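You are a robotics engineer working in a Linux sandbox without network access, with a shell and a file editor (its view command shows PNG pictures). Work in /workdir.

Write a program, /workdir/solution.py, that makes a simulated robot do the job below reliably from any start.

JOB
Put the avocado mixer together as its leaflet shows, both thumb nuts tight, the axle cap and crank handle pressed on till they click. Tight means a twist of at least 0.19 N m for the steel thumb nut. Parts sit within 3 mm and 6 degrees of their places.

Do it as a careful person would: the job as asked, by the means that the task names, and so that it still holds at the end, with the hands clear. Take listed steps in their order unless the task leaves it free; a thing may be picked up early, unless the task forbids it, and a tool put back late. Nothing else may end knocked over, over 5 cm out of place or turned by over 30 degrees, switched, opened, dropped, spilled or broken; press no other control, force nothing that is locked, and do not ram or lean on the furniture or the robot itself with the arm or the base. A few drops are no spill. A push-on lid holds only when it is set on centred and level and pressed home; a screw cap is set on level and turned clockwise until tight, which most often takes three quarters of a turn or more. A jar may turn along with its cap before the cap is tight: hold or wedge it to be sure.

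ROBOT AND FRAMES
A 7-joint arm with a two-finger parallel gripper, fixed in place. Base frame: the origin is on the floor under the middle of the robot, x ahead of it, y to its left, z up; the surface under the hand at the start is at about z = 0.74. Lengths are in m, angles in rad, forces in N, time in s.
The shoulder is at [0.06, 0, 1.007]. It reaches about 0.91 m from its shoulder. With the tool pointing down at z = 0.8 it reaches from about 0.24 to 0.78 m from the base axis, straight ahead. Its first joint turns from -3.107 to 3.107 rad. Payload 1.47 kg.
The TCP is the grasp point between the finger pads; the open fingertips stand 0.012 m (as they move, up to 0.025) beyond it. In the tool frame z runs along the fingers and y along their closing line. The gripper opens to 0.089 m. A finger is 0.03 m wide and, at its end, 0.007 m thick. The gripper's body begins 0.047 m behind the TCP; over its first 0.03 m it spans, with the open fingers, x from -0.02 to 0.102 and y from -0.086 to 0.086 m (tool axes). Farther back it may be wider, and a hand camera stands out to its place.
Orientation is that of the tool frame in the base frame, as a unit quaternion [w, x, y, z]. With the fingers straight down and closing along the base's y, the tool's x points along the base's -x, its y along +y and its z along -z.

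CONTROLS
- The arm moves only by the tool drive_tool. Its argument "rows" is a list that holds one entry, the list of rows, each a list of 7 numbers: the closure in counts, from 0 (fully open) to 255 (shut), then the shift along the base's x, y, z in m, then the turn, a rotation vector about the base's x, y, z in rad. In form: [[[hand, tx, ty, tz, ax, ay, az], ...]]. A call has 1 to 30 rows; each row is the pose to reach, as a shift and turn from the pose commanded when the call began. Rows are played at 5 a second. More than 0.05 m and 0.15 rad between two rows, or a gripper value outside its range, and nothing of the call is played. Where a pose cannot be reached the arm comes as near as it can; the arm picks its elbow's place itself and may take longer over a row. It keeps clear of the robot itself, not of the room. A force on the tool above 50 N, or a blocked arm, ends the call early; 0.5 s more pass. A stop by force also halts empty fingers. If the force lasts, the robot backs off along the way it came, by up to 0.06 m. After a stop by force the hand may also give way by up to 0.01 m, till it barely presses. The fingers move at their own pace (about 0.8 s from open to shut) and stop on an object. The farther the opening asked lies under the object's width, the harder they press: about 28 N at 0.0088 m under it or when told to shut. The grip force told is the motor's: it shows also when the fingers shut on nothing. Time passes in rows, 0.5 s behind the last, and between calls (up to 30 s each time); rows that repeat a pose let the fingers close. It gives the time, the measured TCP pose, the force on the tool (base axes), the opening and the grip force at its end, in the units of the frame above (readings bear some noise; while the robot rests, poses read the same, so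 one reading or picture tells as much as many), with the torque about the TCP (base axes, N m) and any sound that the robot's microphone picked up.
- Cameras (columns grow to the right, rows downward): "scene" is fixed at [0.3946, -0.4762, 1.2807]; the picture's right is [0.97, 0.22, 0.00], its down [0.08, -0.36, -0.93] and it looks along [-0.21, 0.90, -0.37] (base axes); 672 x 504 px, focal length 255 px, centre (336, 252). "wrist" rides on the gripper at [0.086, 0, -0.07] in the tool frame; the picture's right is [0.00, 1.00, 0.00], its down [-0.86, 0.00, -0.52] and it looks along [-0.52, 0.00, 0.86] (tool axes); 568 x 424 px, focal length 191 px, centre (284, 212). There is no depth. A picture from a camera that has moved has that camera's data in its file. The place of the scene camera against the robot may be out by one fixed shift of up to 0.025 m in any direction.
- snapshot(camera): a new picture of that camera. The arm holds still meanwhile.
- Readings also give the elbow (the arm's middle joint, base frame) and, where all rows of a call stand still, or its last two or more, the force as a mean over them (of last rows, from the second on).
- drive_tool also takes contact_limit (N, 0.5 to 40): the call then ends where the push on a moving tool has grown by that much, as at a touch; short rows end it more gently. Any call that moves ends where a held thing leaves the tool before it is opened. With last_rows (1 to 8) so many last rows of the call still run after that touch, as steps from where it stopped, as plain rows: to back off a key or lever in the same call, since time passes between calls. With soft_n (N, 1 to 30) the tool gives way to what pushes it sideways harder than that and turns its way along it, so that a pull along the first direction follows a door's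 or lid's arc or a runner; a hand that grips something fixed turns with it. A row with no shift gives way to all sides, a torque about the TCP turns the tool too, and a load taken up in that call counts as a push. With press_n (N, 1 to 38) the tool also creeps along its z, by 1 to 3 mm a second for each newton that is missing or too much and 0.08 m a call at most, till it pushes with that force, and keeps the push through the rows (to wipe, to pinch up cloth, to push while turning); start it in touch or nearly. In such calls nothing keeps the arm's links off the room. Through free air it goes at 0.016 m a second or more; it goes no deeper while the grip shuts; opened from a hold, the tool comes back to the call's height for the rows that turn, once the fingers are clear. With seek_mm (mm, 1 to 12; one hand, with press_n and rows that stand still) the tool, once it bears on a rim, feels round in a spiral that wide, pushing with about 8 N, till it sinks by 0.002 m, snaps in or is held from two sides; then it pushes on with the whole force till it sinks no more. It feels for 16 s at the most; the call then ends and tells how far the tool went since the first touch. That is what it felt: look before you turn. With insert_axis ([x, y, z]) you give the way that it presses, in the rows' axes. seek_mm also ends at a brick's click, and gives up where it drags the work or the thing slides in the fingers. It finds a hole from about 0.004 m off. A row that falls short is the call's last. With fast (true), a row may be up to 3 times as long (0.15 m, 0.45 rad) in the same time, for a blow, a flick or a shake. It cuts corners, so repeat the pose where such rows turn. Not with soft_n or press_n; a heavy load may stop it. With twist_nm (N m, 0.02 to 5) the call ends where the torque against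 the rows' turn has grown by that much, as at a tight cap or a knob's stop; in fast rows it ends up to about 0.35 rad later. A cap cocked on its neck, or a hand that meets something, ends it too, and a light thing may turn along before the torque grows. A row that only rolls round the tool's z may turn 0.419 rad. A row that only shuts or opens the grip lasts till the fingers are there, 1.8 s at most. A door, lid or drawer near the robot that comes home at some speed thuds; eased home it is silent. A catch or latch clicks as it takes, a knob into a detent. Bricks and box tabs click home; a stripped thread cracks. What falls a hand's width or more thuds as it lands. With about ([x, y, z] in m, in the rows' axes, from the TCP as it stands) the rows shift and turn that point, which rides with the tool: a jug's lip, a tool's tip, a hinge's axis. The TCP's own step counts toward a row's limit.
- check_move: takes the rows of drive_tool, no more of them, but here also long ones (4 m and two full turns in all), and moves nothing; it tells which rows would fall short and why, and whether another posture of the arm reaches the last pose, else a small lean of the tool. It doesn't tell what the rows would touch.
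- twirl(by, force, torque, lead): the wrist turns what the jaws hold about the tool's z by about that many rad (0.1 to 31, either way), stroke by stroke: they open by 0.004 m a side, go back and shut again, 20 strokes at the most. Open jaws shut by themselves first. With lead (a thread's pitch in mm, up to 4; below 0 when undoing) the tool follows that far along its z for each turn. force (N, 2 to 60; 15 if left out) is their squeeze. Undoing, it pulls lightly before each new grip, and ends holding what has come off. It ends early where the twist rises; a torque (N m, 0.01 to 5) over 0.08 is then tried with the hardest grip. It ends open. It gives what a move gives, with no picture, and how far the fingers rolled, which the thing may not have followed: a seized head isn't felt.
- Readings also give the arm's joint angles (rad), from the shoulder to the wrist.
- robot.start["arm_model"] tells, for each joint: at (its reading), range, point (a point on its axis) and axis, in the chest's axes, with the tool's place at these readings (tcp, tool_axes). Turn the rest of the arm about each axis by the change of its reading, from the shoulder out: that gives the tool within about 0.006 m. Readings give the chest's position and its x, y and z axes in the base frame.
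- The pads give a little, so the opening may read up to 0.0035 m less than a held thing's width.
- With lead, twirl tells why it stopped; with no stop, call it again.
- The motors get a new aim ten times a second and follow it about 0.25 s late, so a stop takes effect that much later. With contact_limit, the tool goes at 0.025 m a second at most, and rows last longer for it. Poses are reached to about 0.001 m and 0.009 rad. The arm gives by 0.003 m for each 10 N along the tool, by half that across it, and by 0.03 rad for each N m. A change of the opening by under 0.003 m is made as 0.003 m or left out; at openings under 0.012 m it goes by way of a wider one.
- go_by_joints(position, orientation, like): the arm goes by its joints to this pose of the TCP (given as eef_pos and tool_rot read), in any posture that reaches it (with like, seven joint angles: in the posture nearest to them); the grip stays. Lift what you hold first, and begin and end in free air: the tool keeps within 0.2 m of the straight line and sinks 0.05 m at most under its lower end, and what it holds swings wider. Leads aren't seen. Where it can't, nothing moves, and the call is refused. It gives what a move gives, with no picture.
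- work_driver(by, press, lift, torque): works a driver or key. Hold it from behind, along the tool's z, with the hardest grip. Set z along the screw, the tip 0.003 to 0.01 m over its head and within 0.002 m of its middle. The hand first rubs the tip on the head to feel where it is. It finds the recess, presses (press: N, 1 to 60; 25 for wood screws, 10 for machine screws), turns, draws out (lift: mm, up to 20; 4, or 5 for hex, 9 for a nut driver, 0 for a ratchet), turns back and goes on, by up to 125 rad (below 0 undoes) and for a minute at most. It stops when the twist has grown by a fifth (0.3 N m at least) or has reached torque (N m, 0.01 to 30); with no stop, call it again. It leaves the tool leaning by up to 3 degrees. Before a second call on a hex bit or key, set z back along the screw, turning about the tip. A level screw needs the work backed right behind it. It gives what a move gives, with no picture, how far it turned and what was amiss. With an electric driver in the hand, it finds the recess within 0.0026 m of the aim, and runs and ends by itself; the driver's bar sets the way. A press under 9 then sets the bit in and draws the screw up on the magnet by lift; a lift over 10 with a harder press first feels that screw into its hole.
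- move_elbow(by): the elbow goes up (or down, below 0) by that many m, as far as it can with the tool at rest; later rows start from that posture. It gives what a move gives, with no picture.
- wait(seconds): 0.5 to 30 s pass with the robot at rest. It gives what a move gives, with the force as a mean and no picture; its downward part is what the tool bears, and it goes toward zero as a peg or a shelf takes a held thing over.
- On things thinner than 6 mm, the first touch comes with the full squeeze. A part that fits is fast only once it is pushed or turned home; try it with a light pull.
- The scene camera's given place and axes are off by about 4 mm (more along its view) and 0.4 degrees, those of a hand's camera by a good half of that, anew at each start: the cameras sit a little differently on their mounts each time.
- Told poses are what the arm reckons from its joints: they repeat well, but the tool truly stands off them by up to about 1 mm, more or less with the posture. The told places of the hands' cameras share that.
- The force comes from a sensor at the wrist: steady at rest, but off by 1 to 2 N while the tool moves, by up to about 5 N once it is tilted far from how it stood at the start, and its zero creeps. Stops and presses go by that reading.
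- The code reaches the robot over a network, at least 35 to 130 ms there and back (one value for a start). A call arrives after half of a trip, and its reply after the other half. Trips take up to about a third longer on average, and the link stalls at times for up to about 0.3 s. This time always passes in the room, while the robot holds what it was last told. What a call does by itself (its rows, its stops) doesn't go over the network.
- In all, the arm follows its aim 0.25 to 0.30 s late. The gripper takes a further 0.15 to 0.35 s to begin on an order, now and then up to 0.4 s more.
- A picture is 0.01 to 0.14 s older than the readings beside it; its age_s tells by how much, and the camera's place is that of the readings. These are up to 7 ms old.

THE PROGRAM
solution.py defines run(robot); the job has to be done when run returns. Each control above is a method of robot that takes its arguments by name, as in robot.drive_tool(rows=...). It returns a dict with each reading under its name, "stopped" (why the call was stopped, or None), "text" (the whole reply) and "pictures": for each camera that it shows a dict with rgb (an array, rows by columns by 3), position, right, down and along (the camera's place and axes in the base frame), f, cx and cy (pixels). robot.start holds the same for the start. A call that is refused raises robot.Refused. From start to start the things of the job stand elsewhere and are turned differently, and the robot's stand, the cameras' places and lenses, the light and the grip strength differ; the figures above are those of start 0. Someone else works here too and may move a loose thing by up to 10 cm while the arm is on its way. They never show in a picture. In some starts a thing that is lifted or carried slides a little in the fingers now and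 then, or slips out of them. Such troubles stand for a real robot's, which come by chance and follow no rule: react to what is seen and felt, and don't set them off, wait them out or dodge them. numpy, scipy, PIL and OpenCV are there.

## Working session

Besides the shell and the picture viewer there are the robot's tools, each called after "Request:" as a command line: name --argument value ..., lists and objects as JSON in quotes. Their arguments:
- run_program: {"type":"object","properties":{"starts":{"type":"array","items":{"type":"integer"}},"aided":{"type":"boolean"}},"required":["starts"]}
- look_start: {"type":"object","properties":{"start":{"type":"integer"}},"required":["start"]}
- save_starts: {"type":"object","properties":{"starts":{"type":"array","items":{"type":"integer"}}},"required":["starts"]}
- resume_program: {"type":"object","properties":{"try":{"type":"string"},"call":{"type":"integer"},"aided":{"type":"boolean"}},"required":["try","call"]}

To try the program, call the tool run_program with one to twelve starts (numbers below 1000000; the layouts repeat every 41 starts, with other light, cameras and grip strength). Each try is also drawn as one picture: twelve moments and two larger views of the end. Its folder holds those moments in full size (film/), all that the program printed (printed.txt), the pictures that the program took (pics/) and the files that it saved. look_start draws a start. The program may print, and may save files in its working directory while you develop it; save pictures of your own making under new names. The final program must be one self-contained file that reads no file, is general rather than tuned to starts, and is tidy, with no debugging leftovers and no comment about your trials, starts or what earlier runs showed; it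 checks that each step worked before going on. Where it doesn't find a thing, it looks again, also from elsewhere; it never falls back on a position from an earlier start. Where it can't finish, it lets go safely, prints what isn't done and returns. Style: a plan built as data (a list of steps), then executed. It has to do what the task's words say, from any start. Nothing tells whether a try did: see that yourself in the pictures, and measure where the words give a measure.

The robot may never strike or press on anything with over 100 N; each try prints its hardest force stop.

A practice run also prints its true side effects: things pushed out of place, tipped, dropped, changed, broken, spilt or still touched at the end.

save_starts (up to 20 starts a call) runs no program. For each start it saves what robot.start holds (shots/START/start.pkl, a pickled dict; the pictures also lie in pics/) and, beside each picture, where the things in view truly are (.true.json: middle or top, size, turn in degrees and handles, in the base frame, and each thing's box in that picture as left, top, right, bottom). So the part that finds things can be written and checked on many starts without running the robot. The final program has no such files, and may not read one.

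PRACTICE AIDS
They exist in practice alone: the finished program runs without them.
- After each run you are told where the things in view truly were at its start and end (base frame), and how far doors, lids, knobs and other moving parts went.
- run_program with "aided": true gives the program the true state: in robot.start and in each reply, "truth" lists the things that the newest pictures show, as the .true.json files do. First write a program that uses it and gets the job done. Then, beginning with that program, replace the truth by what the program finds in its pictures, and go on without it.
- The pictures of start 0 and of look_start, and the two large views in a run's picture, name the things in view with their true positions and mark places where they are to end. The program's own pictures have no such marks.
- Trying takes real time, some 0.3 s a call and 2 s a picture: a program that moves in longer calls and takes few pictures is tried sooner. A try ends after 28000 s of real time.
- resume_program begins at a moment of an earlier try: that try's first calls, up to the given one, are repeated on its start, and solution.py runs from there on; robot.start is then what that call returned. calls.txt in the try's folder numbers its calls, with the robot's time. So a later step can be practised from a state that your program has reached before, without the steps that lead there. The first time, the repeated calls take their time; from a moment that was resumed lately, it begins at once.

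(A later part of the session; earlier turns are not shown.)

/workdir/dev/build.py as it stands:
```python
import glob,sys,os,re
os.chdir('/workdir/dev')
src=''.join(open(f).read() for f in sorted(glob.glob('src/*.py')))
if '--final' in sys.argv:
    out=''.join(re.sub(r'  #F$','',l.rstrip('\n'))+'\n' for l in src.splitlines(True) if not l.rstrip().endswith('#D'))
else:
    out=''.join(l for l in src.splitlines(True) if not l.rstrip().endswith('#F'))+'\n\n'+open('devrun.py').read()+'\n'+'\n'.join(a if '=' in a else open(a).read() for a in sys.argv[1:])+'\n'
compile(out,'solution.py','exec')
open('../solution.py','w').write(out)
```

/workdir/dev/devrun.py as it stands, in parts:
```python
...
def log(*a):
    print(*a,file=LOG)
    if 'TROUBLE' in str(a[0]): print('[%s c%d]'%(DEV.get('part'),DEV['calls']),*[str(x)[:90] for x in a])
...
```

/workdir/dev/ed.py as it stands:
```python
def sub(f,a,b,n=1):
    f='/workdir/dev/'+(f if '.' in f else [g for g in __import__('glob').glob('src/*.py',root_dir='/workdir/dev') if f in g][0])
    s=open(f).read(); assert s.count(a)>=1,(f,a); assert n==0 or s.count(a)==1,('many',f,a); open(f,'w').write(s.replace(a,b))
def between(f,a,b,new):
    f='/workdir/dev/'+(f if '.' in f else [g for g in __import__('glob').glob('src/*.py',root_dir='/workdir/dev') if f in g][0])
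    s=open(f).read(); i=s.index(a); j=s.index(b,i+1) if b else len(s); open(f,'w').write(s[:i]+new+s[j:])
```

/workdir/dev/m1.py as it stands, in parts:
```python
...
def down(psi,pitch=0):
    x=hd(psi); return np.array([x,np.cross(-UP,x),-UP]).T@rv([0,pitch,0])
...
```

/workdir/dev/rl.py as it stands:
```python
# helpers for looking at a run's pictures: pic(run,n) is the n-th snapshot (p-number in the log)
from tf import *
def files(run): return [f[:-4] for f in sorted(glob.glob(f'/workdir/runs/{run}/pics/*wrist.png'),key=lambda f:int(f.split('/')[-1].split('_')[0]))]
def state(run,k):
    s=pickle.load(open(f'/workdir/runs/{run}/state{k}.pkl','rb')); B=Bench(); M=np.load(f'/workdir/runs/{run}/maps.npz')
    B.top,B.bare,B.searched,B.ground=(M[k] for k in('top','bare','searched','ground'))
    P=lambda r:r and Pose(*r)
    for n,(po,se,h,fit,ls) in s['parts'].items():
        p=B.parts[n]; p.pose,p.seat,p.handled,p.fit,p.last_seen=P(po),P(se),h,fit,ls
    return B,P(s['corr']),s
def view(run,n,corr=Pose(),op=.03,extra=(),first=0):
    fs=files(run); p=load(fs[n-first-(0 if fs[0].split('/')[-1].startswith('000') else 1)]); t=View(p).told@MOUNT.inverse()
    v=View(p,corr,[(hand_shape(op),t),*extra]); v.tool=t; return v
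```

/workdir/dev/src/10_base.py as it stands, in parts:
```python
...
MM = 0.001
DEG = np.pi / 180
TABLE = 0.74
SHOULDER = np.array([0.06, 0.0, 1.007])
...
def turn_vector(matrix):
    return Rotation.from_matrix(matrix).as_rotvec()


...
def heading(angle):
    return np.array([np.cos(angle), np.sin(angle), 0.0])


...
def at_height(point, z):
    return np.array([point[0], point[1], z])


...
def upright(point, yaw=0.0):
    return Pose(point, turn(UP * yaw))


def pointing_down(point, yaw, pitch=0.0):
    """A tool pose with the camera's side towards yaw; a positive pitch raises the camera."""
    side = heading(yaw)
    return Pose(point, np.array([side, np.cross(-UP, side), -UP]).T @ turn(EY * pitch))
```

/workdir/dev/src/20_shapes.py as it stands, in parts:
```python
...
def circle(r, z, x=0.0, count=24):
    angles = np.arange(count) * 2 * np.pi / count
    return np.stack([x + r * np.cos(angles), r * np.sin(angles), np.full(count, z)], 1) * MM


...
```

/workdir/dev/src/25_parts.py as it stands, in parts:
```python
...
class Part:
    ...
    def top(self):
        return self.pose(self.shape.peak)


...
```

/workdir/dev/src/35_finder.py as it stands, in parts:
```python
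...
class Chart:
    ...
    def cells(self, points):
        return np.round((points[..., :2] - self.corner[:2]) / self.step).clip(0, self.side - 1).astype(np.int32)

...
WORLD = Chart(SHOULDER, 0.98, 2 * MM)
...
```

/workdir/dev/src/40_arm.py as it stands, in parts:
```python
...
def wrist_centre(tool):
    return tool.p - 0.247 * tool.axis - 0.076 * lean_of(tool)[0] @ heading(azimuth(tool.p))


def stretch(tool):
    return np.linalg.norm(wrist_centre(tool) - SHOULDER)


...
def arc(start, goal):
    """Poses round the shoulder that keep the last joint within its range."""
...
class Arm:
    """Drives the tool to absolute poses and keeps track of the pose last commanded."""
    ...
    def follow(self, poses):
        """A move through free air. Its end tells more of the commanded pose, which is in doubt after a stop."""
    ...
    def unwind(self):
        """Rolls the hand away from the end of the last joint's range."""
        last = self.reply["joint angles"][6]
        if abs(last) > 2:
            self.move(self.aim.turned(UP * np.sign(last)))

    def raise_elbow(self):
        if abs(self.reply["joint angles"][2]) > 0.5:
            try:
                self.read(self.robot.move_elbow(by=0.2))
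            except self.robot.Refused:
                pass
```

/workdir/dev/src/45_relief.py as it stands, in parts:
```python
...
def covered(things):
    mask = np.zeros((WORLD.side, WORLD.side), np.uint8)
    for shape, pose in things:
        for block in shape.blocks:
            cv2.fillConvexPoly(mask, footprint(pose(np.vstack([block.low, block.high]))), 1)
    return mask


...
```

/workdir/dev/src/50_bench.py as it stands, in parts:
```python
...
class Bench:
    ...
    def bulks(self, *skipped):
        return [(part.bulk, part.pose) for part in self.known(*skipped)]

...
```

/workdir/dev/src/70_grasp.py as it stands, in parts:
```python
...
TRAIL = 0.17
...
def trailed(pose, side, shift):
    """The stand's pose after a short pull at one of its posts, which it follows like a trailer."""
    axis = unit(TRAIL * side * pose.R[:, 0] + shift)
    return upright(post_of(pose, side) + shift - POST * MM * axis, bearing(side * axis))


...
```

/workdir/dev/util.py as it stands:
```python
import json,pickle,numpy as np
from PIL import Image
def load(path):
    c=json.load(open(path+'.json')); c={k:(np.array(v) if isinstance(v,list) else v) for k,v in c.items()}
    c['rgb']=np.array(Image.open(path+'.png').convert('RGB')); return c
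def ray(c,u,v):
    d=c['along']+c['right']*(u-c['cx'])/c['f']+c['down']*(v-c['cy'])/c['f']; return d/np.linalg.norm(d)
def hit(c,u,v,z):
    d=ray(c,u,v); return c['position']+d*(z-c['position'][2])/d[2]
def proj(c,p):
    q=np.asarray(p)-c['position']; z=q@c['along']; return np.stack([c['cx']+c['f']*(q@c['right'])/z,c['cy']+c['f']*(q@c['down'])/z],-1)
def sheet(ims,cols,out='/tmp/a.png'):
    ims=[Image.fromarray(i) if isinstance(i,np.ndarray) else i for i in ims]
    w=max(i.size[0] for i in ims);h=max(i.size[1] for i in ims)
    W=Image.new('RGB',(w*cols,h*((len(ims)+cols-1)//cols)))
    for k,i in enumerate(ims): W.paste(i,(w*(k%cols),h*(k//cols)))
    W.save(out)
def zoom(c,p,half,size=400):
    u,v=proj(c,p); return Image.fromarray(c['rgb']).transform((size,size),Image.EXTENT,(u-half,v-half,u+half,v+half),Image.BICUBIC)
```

```bash
cd /workdir/dev; python sm.py 022
```

```text
##### 022_start1
 [0 bowl call 107]
    hold 0.26 0.65 [ 0.7 -0.8 -0. ] [ 0.1 -0.1 5.6] [ 0.1 0.7 -0.1] [ 0.6 0.5 -0. ]
 [1 paddle call 128]
    in hand c139 p37 ERR [2.2 1.4 5.6] tilt 1/0 dyaw 0.2
    >> 146 the tool went since the first touch [-0.0005, -0.0004, -0.0013]
    seek
    gap 26.2 [-1. -0.3] [ 0. -0.4 -0.1] clicks 0
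    hold 0.25 0.37 [-0.8 -0.2 -0.3] [-0. -0.2 5.9] [0.2 0.3 0. ] [ 0.1 -4.1 -0.1]
    gap -1.9 [0.4 0.8] [-0.5 -0.3 5.3] clicks 0
    gap -1.9 [0.7 0.5] [-0.3 -0.5 4.8] clicks 0
    TROUBLE it does not go on
    >> 190 stopped in row 11: the held thing left the tool; the commanded pose is now the measured one
    TROUBLE it slipped out of the fingers
    not at paddle [0.451 0.251 0.748] 1
    not at paddle [0.525 0.125 0.748] 2
##### 022_start2
 [3 gear deck call 95]
    gap 54.1 [0.1 0.4] [-0.3 0. 0.8] clicks 0
    gap 50.4 [-0.2 -0. ] [-0.2 0.1 -0.1] clicks 0
    gap 4.2 [ 0.3 -0.1] [-0.2 0.1 -0.2] clicks 0
    gap 0.3 [ 0.5 -0.1] [ 0.4 -0.7 2.6] clicks 0
 [4 bushing call 123]
    press 21 gap -0.6 [-3.5 -3.4 17.1] clicks 0
 [8 double gear call 218]
    >> 230 heard thud
    >> 230 stopped in row 10: the held thing left the tool; the commanded pose is now the measured one
    >> 231 heard thud
    TROUBLE it slipped out of the fingers
    not at double gear [0.132 0.421 0.758] 3
    not at double gear [0.817 0.033 0.76 ] 4
    not at double gear [0.782 0.063 0.763] 5
    not at double gear [0.839 0.119 0.764] 6
    not at double gear [ 0.859 -0.008 0.757] 7
    not at double gear [0.776 0.068 0.758] 8
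    TROUBLE it is nowhere to be seen
    not at double gear [0.839 0.125 0.76 ] 3
##### 022_start3
 [3 gear deck call 100]
    >> 124 the tool went since the first touch [0.002, -0.0002, -0.0537]
    >> 124 stopped in row 5: it sank and bears again, or is held from two sides; the commanded pose is now the measured one
    seek stopped in row 5: it sank and bears again, or is held from two sides;
    gap -1.6 [ 2. -0.] [ 0.4 -0.1 -0. ] clicks 0
 [4 bushing call 131]
    press 28 gap -0.5 [-4. -3.3 24.3] clicks 0
 [8 double gear call 230]
    located c234 p68 [0.17 0.471 0.762] r 0.48 fit 0.53 ERR [ 2.8 3.6 -2.2] tilt 47/46
 [9 drive gear call 250]
    >> 251 out of reach, approached as far as the arm can row 9 (row 9: the arm would meet the robot's body; short by 0.004 m and
    TROUBLE the arm did not get there (out of reach)
    TROUBLE the arm did not get there (out of reach)
    TROUBLE the arm did not get there (out of reach)
    TROUBLE the arm did not get there (out of reach)
    TROUBLE the arm did not get there (out of reach)
##### 022_start4
 [prep]
    TROUBLE row 21 steps farther than a row can; nothing moved
    TROUBLE row 21 steps farther than a row can; nothing moved
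    TROUBLE row 21 steps farther than a row can; nothing moved
    TROUBLE row 21 steps farther than a row can; nothing moved
    TROUBLE row 21 steps farther than a row can; nothing moved
##### 022_start5
 [3 gear deck call 137]
    hold 0.26 0.67 [-0.6 0.4 0.5] [-0.3 -0. 6.3] [-0. 0.9 -0.3] [0. 0. 0.2]
    gap 50.4 [-0.3 -0.1] [0.4 0.2 0.4] clicks 0
    gap 4.7 [-0.3 0.1] [-0. -0.4 0.2] clicks 0
    gap -1.4 [-0.2 -0.5] [-0.8 0.5 3. ] clicks 0
 [4 bushing call 170]
    >> 173 out of reach, approached as far as the arm can row 22 (row 22: joint 2, 4 at its end (1 is at the shoulder); short by 
    TROUBLE the arm did not get there (out of reach)
    press 42 gap 1.1 [-4. -4. 38.2] clicks 0
 [9 drive gear call 305]
    hold 0.27 0.38 [ 0.9 -0.2 0.2] [ 0.3 -0.2 5.1] [0. 0.8 0. ] [-0. 2.5 0. ]
 [11 second sleeve call 347]
    gap 40.8 [0.4 0.1] [-0.6 -0.4 -0.2] clicks 0
    gap -0.2 [ 0.4 -0.1] [-0.4 -0.5 0.6] clicks 0
 [12 top plate call 371]
    >> 381 stopped in row 6: the held thing left the tool; the commanded pose is now the measured one
    TROUBLE it slipped out of the fingers
    seated? 0.84 0.84 [ 0. 0.1 -0.5] [ 0. 0.1 -0.4] tilt 5.1
 [13 first nut call 404]
    tighten 0.01 [0.37 0.31 0.19 0.12 0.25 0.31 0.21 0.15]
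 [14 second nut call 478]
    tighten 0.02 [0.06 0.18 0.25 0.38 0.26 0.18 0.1 0.16]
    seat c620 p118 ERR [ 30.1 -197. 0.6] tilt 0/0 stand ERR [-0.1 0.9 -0. ] tilt 0/0 dyaw -0.3
 [15 crank arm call 620]
    located c625 p120 [0.208 0.274 0.748] r 0.31 fit 0.51 ERR [-2.7 -0.9 -0.6] tilt 90/90 dyaw 0.2
    plan crank arm 31 4.5 pitch 76 6.8 [28. -0. 21.9] roll -27 -87
    located c639 p123 [0.554 0.252 0.749] r 0.55 fit 0.57 ERR [-1. 4.3 -0. ] tilt 90/90 dyaw 0.6
    plan crank arm 31 5.5 pitch -34 71.4 [25.7 0. 21. ] roll 4 -56
 [16 handle call 674]
    plan handle 31 4.1 pitch -45 25.6 [ 0. 0. 31.] roll -48 73
    press 21 gap -2.4 [-0.3 3.7 12.4] clicks 1
    seated? 0.32 0.34 [0.2 2.3 1.2] [0.9 2.5 3.3] tilt 3.1
 [17 cap call 720]
    press 21 gap 1.5 [-1.7 -2.7 16.3] clicks 2
##### 022_start7
 [4 bushing call 125]
    press 35 gap -0.6 [-4. -2.9 31.8] clicks 0
 [10 first sleeve call 268]
    gap 57.0 [0.5 0.2] [-0.2 -0. -0.1] clicks 0
    gap 24.3 [ 0.3 -0.4] [-0.2 0.2 0.2] clicks 0
    gap 0.3 [ 0.2 -0.8] [-0.3 -0. 0.6] clicks 0
 [13 first nut call 335]
    gap 11.9 [ 0.4 -0.4] [-0.4 0.1 -0.2] clicks 0
    gap 7.1 [ 0.1 -0.9] [ 0. -1.7 -0.6] clicks 0
    tighten -0.01 [0.21 0.34 0.23 0.16 0.15 0.33 0.28 0.2 ]
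 [14 second nut call 410]
    located c414 p104 [0.68 0.059 0.747] r 0.62 fit 0.75 ERR [ 218.6 -385.4 -167.4] tilt 0/0
    in hand c421 p106 ERR [ 140.3 -141.2 34. ] tilt 0/0
    gap 15.2 [1.3 0.7] [0.5 0.3 1.1] clicks 0
    gap 7.1 [-0.1 -0. ] [ 0.5 -0.3 0.9] clicks 0
    tighten -0.01 [0.26 0.32 0.29 0.23 0.14 0.16 0.4 0.25]
    seat c553 p108 ERR [ 140.3 -141.2 0.6] tilt 0/0 stand ERR [-0.3 0.6 -0. ] tilt 0/0 dyaw -0.1
 [15 crank arm call 553]
    gap -1.2 [0. 0.5] [-0.2 0.3 0.9] clicks 0
 [16 handle call 584]
    TROUBLE there is no way to take it to its place
    TROUBLE there is no way to take it to its place
    TROUBLE there is no way to take it to its place
    TROUBLE there is no way to take it to its place
    TROUBLE there is no way to take it to its place
##### 022_start8
 [0 bowl call 39]
    >> 57 the tool went since the first touch [-0.0021, -0.0001, -0.0042]
    seek
    gap 0.1 [-1.5 0.2] [1.8 3.8 6.4] clicks 0
 [3 gear deck call 106]
    TROUBLE the arm did not get there (out of reach)
    >> 114 out of reach, approached as far as the arm can row 22 (row 22: the arm would meet the robot's body; short by 0.004 m a
    TROUBLE the arm did not get there (out of reach)
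    >> 115 out of reach, approached as far as the arm can row 3 (row 3: the arm would meet the robot's body; short by 0.006 m and
    TROUBLE the arm did not get there (out of reach)
    >> 124 out of reach, approached as far as the arm can row 22 (row 22: the arm would meet the robot's body; short by 0.004 m a
    TROUBLE the arm did not get there (out of reach)
    >> 125 out of reach, approached as far as the arm can row 3 (row 3: the arm would meet the robot's body; short by 0.007 m and
    TROUBLE the arm did not get there (out of reach)
##### 022_start10
 [1 paddle call 54]
    hold 0.47 0.55 [1.2 0.7 0.7] [-1. 0.8 6.9] [-0.2 0.8 -0.1] [-0.2 -0.1 -0.1]
    gap -0.9 [0.9 0.5] [0.2 0.1 0.7] clicks 0
 [3 gear deck call 107]
    TROUBLE there is no way to take it to its place
    TROUBLE there is no way to take it to its place
    TROUBLE there is no way to take it to its place
    TROUBLE there is no way to take it to its place
    TROUBLE there is no way to take it to its place
```

```bash
cd /workdir/runs; sed -n '/== 1 /,$p' 022_start1/log.txt | head -34 | cut -c1-150; echo; head -12 022_start10/log.txt | cut -c1-150;  grep -A7 "== 3" 022_start10/log.txt | cut -c1-150; grep -h "DRAG" 022_start*/log.txt; grep -h "out of reach, app" 022_start[358]/log.txt | grep short | head -4 | cut -c60-220
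```

```text
== 1 paddle call 128 t=296 cpu=52
   located c132 p35 [0.29  0.442 0.82 ] r 0.50 fit 0.59 ERR [-0.6  0.1 -0. ] tilt 0/0 dyaw 0.0
   plan paddle 7 0.0 pitch 0 8.66 [  0.    0.  128.5] roll -17 0
   there? 0.50 of 0.50, fit 0.59 [0.  0.8 0. ]
   picked w 8.4 [0.1 0.  0.2] [ 0.3  0.6 -0.4]
   hold 0.33 0.37 [ 0.8 -0.   0.6] [-0.1 -0.3  5.9] [-0.   1.1 -0. ] [-0.1 -0.3 -0.1]
   in hand c139 p37 ERR [2.2 1.4 5.6] tilt 1/0 dyaw 0.2
   stand stayed? 0.57 of 0.56
   gap 27.4 [0.2 0.2] [-0.  -0.2 -0.1] clicks 0
     >> 146 the tool went since the first touch [-0.0005, -0.0004, -0.0013]
   seek 
   gap 26.2 [-1.  -0.3] [ 0.  -0.4 -0.1] clicks 0
   stand jump 0.1 fit 0.57
   hold 0.25 0.37 [-0.8 -0.2 -0.3] [-0.  -0.2  5.9] [0.2 0.3 0. ] [ 0.1 -4.1 -0.1]
   in hand c158 p40 ERR [-1.4 -1.6 -1.8] tilt 4/2 dyaw -0.4
   stand stayed? 0.56 of 0.57
   gap -1.9 [0.4 0.8] [-0.5 -0.3  5.3] clicks 0
   stand jump 0.2 fit 0.58
   hold 0.35 0.39 [-0.2 -0.1 -0.2] [-0.  -0.1 -3.1] [ 0.  -0.6  0. ] [-0.   0.1  0.2]
   in hand c169 p43 ERR [ 0.5  0.8 -1.9] tilt 0/1 dyaw 0.4
   stand stayed? 0.56 of 0.58
   gap -1.9 [0.7 0.5] [-0.3 -0.5  4.8] clicks 0
   stand jump 0.1 fit 0.58
  TROUBLE it does not go on
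     >> 182 out of reach, approached as far as the arm can row 1
     >> 185 out of reach, approached as far as the arm can row 1
     >> 188 out of reach, approached as far as the arm can row 1
     >> 190 stopped in row 11: the held thing left the tool; the commanded pose is now the measured one
  TROUBLE it slipped out of the fingers
     >> 196 out of reach, approached as far as the arm can row 1
   search paddle 0.08 False
   not at paddle [0.451 0.251 0.748] 1
     >> 205 out of reach, approached as far as the arm can row 1
   search paddle 0.05 False

     >> 11 out of reach, approached as far as the arm can row 1
     >> 28 out of reach, approached as far as the arm can row 1
   search top plate 0.62 False
calibration [-0.21 -4.26 -1.74] [-2.2  2.5  5.7] missing []
   stand jump 0.9 fit 0.59
pulls 60 []
== 0 bowl call 33 t=79 cpu=33
   search bowl 0.61 False
   located c37 p17 [0.424 0.629 0.778] r 0.73 fit 0.75 ERR [ 0.6 -0.  -0. ] tilt 0/0
   plan bowl 7 0.2 pitch 0 4.5 [-52.4 -14.1  64.5] roll 42 89
   there? 0.74 of 0.74, fit 0.75 [-0.8  0.   0. ]
   picked w 4.8 [ 0.1 -0.   0.2] [0.  0.1 0.1]
== 3 gear deck call 107 t=218 cpu=38
   search gear deck 0.53 False
   located c111 p38 [0.446 0.4   0.761] r 0.56 fit 0.65 ERR [ 0.5 -0.  -0. ] tilt 0/0 dyaw 0.1
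   plan gear deck 7 inf
   plan gear deck 31 inf
   plan gear deck 13 inf
  TROUBLE there is no way to take it to its place
   search gear deck 0.56 True
   DRAG -1 [0.6435 0.4394] 82.6 [-0.0104 -0.0123] tool -29
   DRAGGED [0.6399 0.4263] 78.9
   DRAG -1 [0.6399 0.4263] 78.9 [-0.0101 -0.0122] tool -30
   DRAGGED [0.636  0.4129] 75.4
   DRAG 1 [0.636  0.4129] 75.4 [-0.0569 -0.0077] tool 70
   DRAGGED [0.6029 0.4033] 89.1
   DRAG -1 [0.6029 0.4033] 89.1 [ 0.0348 -0.0101] tool 74
   DRAGGED [0.6198 0.3918] 99.3
   DRAG 1 [0.6198 0.3918] 99.3 [-0.0549 -0.0256] tool 87
   DRAGGED [0.5897 0.3743] 114.3
   DRAG 1 [0.5897 0.3743] 114.3 [-0.0485 -0.0048] tool 89
   DRAGGED [0.5606 0.3813] 127.4
   DRAG 1 [0.5031 0.3972] 52.9 [-0.0448  0.0269] tool 58
   DRAGGED [0.4804 0.4118] 67.5
   DRAG 1 [0.4804 0.4118] 67.5 [-0.0542  0.0218] tool 63
   DRAGGED [0.452  0.4279] 82.8
   DRAG 1 [0.452  0.4279] 82.8 [-0.0573  0.0114] tool 82
   DRAGGED [0.4221 0.4402] 98.7
row 9 (row 9: the arm would meet the robot's body; short by 0.004 m and 0.017 rad)
row 1 (row 1: the arm would meet the robot's body; short by 0.019 m and 0.0 rad)
row 1 (row 1: the arm would meet the robot's body; short by 0.018 m and 0.0 rad)
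row 1 (row 1: the arm would meet the robot's body; short by 0.019 m and 0.0 rad)
```

```bash
cd /workdir/dev; cat > /tmp/fit.py <<'E'
from rl import *
D=[(-1,(.6435,.4394),82.6,(-.0104,-.0123),(.6399,.4263),78.9),(-1,(.6399,.4263),78.9,(-.0101,-.0122),(.636,.4129),75.4),(1,(.636,.4129),75.4,(-.0569,-.0077),(.6029,.4033),89.1),(-1,(.6029,.4033),89.1,(.0348,-.0101),(.6198,.3918),99.3),(1,(.6198,.3918),99.3,(-.0549,-.0256),(.5897,.3743),114.3),(1,(.5897,.3743),114.3,(-.0485,-.0048),(.5606,.3813),127.4),(1,(.5031,.3972),52.9,(-.0448,.0269),(.4804,.4118),67.5),(1,(.4804,.4118),67.5,(-.0542,.0218),(.452,.4279),82.8),(1,(.452,.4279),82.8,(-.0573,.0114),(.4221,.4402),98.7)]
import rl,tf
for T in (.17,.19,.21,.23):
    tf.TRAIL=T; out=[]
    for s,p,y,sh,p2,y2 in D:
        po=upright((*p,TABLE),y*DEG)
        for _ in range(4): po=trailed(po,s,np.array([*sh,0])/4)
        out.append('%.1f/%.1f'%(np.linalg.norm(po.p[:2]-p2)/MM,po.yaw/DEG-y2))
    print(T,*out)
def room_pic(B,extra=()):
    im=np.zeros(B.top.shape+(3,),np.uint8); im[B.top]=(70,70,70); im[B.bare]=(90,120,200); im[B.ground>TABLE+.001]=(200,120,60); im[B.ground>TABLE+.03]=(255,60,60)
    im[covered(B.bulks())>0]=(60,200,60)
    for r in (.25,.64,.7,.8): cv2.circle(im,WORLD.cells(SHOULDER)[::-1].tolist(),int(r/WORLD.step),(255,255,255),1)
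    return im[420:,420:][::-1,::-1]
sheet([room_pic(state(f'022_start{s}',0)[0]) for s in (10,1,2,8)],2)
E
PYTHONPATH=. python /tmp/fit.py
```

```text
Traceback (most recent call last):
  File "/tmp/fit.py", line 1, in <module>
    from rl import *
  File "/workdir/dev/rl.py", line 2, in <module>
    from tf import *
  File "/workdir/dev/tf.py", line 2, in <module>
    import glob,cv2,sys,time
ModuleNotFoundError: No module named 'cv2'
```

View /tmp/a.png

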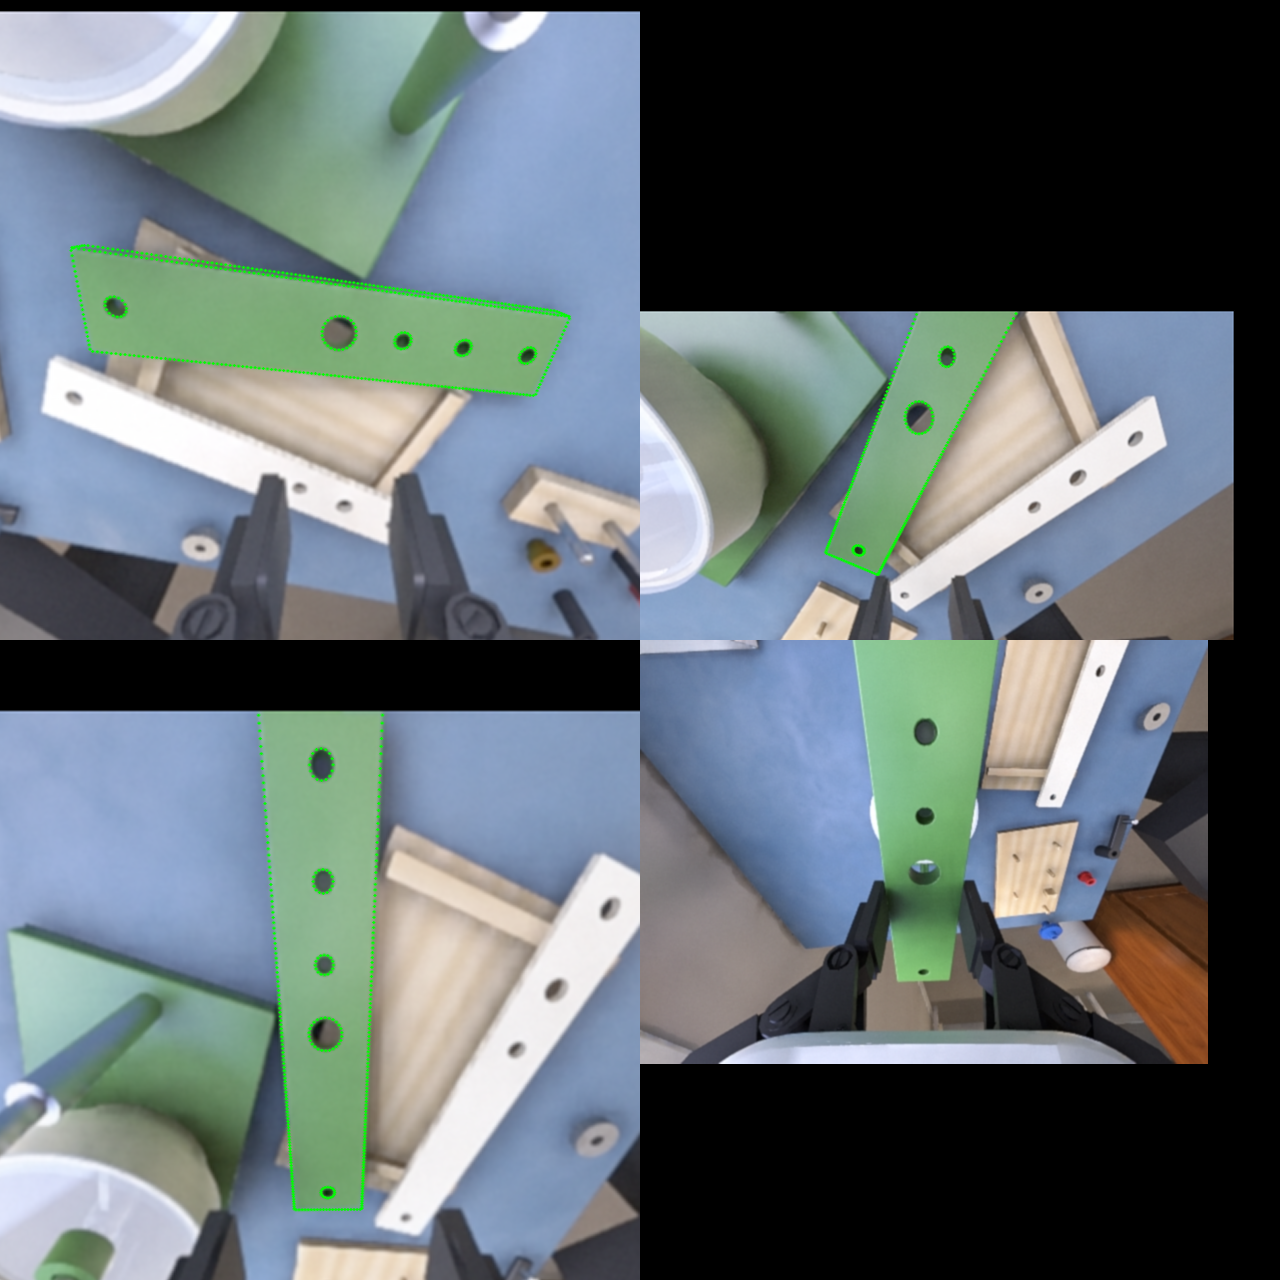

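```bash
cd /workdir/dev; sed -n '/^def room_pic/,/return im/p' /tmp/fit.py >> rl.py; python - < /tmp/fit.py
```

```text
0.17 2.0/0.9 2.1/1.1 9.1/5.3 1.7/1.1 9.2/5.3 2.5/1.4 5.1/2.9 7.0/3.9 5.4/3.0
0.19 2.5/1.2 2.5/1.3 5.6/3.2 0.3/-0.1 5.5/3.2 0.2/-0.0 2.0/1.1 3.7/2.0 2.2/1.1
0.21 2.9/1.4 2.9/1.5 2.9/1.5 1.9/-1.0 2.5/1.4 2.0/-1.2 0.7/-0.4 1.4/0.4 0.8/-0.5
0.23 3.2/1.6 3.1/1.7 1.3/0.2 3.2/-1.8 0.6/-0.0 3.7/-2.2 2.7/-1.6 1.9/-0.9 2.9/-1.7
```

View /tmp/a.png

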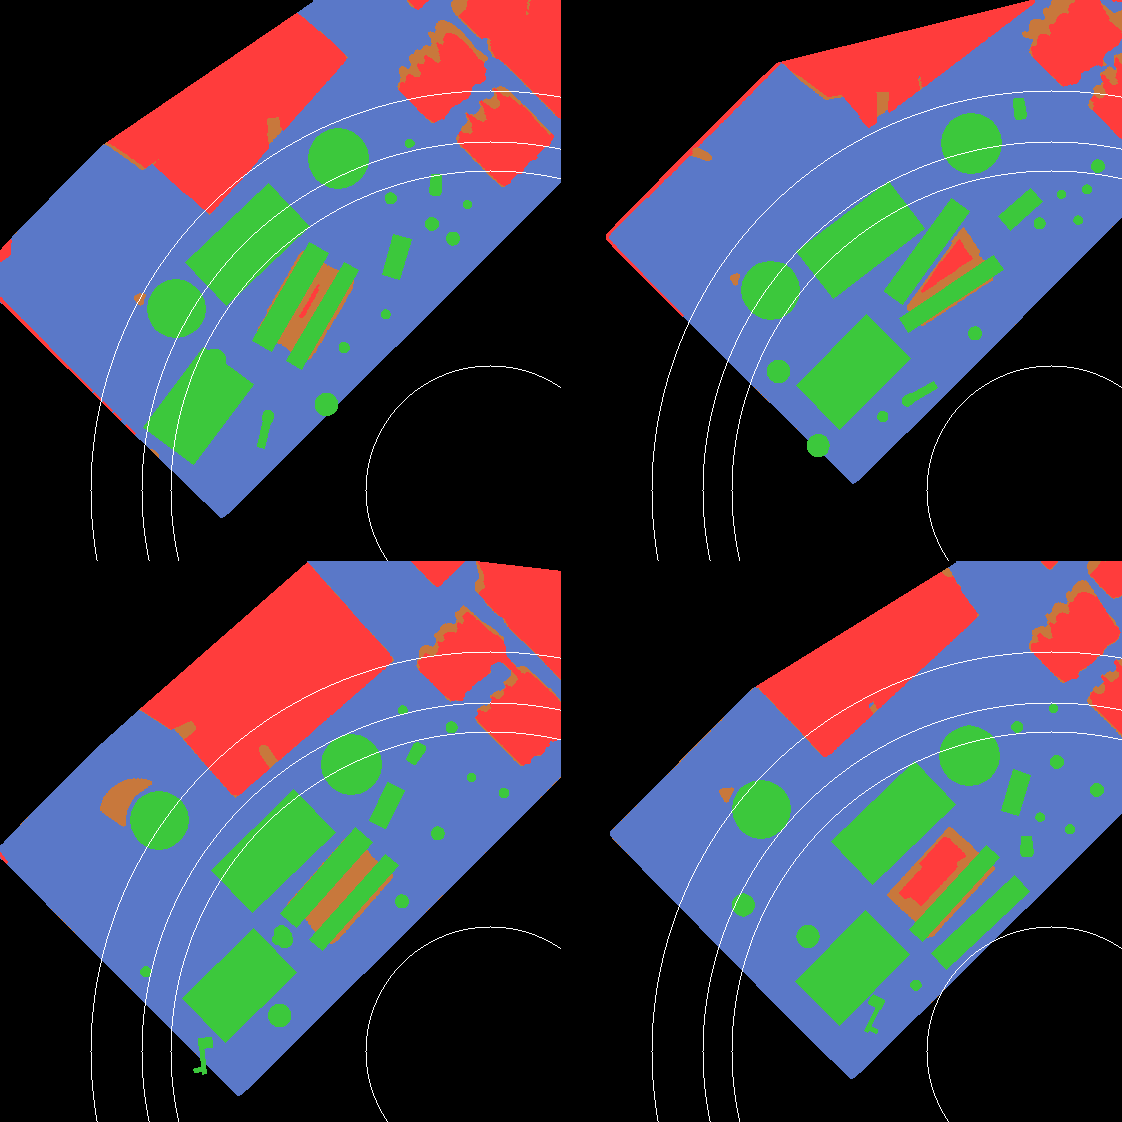

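```bash
cd /workdir/dev; cat > t_inner.py <<'E'
def run(robot):
    arm=Arm(robot); az=45*DEG
    arm.unwind(); arm.follow(arc(arm.aim,pointing_down(at_height(SHOULDER+.42*heading(az),1.04),az))); arm.raise_elbow()
    out=[]
    for az in (45*DEG,5*DEG):
      for z in (.77,.84,.93,1.04,1.12):
        for roll in (0,60,120,-90):
            for pitch in (0,-45,-20,20,45):
                rs=np.arange(.44,.11,-.012); P=[pointing_down(at_height(SHOULDER+r*heading(az),z),az+roll*DEG,pitch*DEG) for r in rs]
                rows=[[0,*map(float,p.p-arm.aim.p),*map(float,turn_vector(p.R@arm.aim.R.T))] for p in P]
                try: r=robot.check_move(rows=[rows])
                except robot.Refused as e: log('refused',e); continue
                if len(out)<2: log(r['text'])
                out.append((az,z,roll,pitch,r['text']))
    pickle.dump(out,open('scan.pkl','wb'))
E
python build.py t_inner.py
```

```text
(no output)
```

Request:
run_program --starts '[8]'

```text
start 8: the program ran to its end; ended at 26 s after 203 calls; force stops 0; side effects: none; picture: runs/023_start8/film.png
truly, at the start (base frame, m): mixer stand middle [0.516, 0.315, 0.831], turned -47.0 degrees; mixer bowl middle [0.543, 0.578, 0.778], turned -29.0 degrees; splash guard middle [0.65, 0.163, 0.751], turned -49.0 degrees; mashing paddle middle [0.22, 0.442, 0.82], turned -45.0 degrees; gear deck middle [0.317, 0.141, 0.746], turned -47.0 degrees; top plate middle [0.374, 0.193, 0.758], turned -42.0 degrees; short axle middle [0.551, 0.078, 0.772], turned -17.0 degrees; crank axle middle [0.597, 0.064, 0.791], turned -17.0 degrees; brass bushing middle [0.708, 0.068, 0.749], turned -73.0 degrees; small gear middle [0.192, 0.27, 0.75], turned 68.0 degrees; double gear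 middle [0.352, 0.615, 0.758], turned -53.0 degrees; drive gear middle [0.289, 0.486, 0.758], turned -25.0 degrees; spacer sleeve middle [0.527, 0.022, 0.759], turned 103.0 degrees; spacer sleeve middle [0.745, -0.005, 0.759], turned 58.0 degrees; crank arm middle [0.132, 0.354, 0.749], turned 153.0 degrees; steel thumb nut middle [0.582, -0.092, 0.747], turned -97.0 degrees
truly, at the end (base frame, m): mixer stand middle [0.516, 0.315, 0.831], turned -47.0 degrees; mixer bowl middle [0.543, 0.578, 0.778], turned -29.0 degrees; splash guard middle [0.65, 0.163, 0.751], turned -49.0 degrees; mashing paddle middle [0.22, 0.442, 0.82], turned -45.0 degrees; gear deck middle [0.317, 0.141, 0.746], turned -47.0 degrees; top plate middle [0.374, 0.193, 0.758], turned -42.0 degrees; short axle middle [0.551, 0.078, 0.772], turned -17.0 degrees; crank axle middle [0.597, 0.064, 0.791], turned -17.0 degrees; brass bushing middle [0.708, 0.068, 0.749], turned -73.0 degrees; small gear middle [0.192, 0.27, 0.75], turned 68.0 degrees; double gear middle [0.352, 0.615, 0.758], turned -53.0 degrees; drive gear middle [0.289, 0.486, 0.758], turned -25.0 degrees; spacer sleeve middle [0.527, 0.022, 0.759], turned 103.0 degrees; spacer sleeve middle [0.745, -0.005, 0.759], turned 58.0 degrees; crank arm middle [0.132, 0.354, 0.749], turned 153.0 degrees; steel thumb nut middle [0.582, -0.092, 0.747], turned -97.0 degrees
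```

```bash
cd /workdir/runs/023_start8; cut -c1-500 log.txt | head -12
```

```text
would fall short: row 24, 25, 26, 27, 28 (row 24: joint 4 at its end (1 is at the shoulder); short by 0.012 m and 0.0 rad; no clear posture reaches the last pose from here; it does with the tool turned by [-0.262, 0.0, 0.0] rad about the base axes)
every row is in reach
```

```bash
cd /workdir/dev
python - <<'E'
import pickle,re,numpy as np
from tf import *
S=pickle.load(open('../runs/023_start8/scan.pkl','rb')); rs=np.arange(.44,.11,-.012)
T={}
for az,z,roll,pitch,t in S:
    m=re.match(r'would fall short: row (\d+)',t)
    if m:
        k=int(m.group(1))-1; why=t.split('(row')[1]; c='B' if 'body' in why else 'S' if 'itself' in why else 'j'+''.join(re.findall(r'\d',why.split('joint')[1].split('at its')[0])) if 'joint' in why else '?'
        p=pointing_down(at_height(SHOULDER+rs[k]*heading(az),z),az+roll*DEG,pitch*DEG); w=wrist_centre(p)
        s='%d%s/%d'%(rs[k]*1000,c,stretch(p)*1000)
    else: s='-'
    T.setdefault((round(az/DEG),z),{})[roll,pitch]=s
for k,v in T.items():
    if k[0]==45 or k[1]<.8:
      for roll in (0,60,120,-90): print(k,roll,*[v[roll,p].rjust(11) for p in(-45,-20,0,20,45)])
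E
```

```text
(45, 0.77) 0           -           -    163j4/88     187B/44    271B/124
(45, 0.77) 60    127B/219    127B/121    163j4/88    199B/110    151B/167
(45, 0.77) 120    163B/167   199j4/110    163j4/88    127B/121    127B/219
(45, 0.77) -90    139B/196    151B/113    187B/112    163B/122    127B/192
(45, 0.84) 0           -           -   127j24/95    235j4/89     283B/72
(45, 0.84) 60    115B/211           -   127j24/95  175j24/106    151B/143
(45, 0.84) 120    151B/143   151j24/94   127j24/95    115B/136    115B/211
(45, 0.84) -90    127B/182    139B/124    139B/102    139B/124    115B/179
(45, 0.93) 0           -           -    127B/177    163B/129    319B/101
(45, 0.93) 60    115B/243    115B/202    115B/174    139B/160    151B/158
(45, 0.93) 120    163B/158    139B/160    139B/181    115B/202    115B/243
(45, 0.93) -90    115B/204    151B/192    151B/186    151B/192    127B/206
(45, 1.04) 0           -           -           -           -   187j2/159
(45, 1.04) 60           -           -           -           -           -
(45, 1.04) 120    115B/233           -           -           -           -
(45, 1.04) -90           -           -           -           -    127B/276
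(45, 1.12) 0    440?/656           -           -           -           -
(45, 1.12) 60           -           -           -           -           -
(45, 1.12) 120           -           -           -           -           -
(45, 1.12) -90           -           -           -           -           -
(5, 0.77) 0           -           -    163j4/88     187B/44    271B/124
(5, 0.77) 60    127B/219    127B/121    163j4/88    211B/119    163B/167
(5, 0.77) 120    163B/167    199B/110    163j4/88    127B/121    127B/219
(5, 0.77) -90    139B/196    163B/122    187B/112    163B/122    139B/196
```

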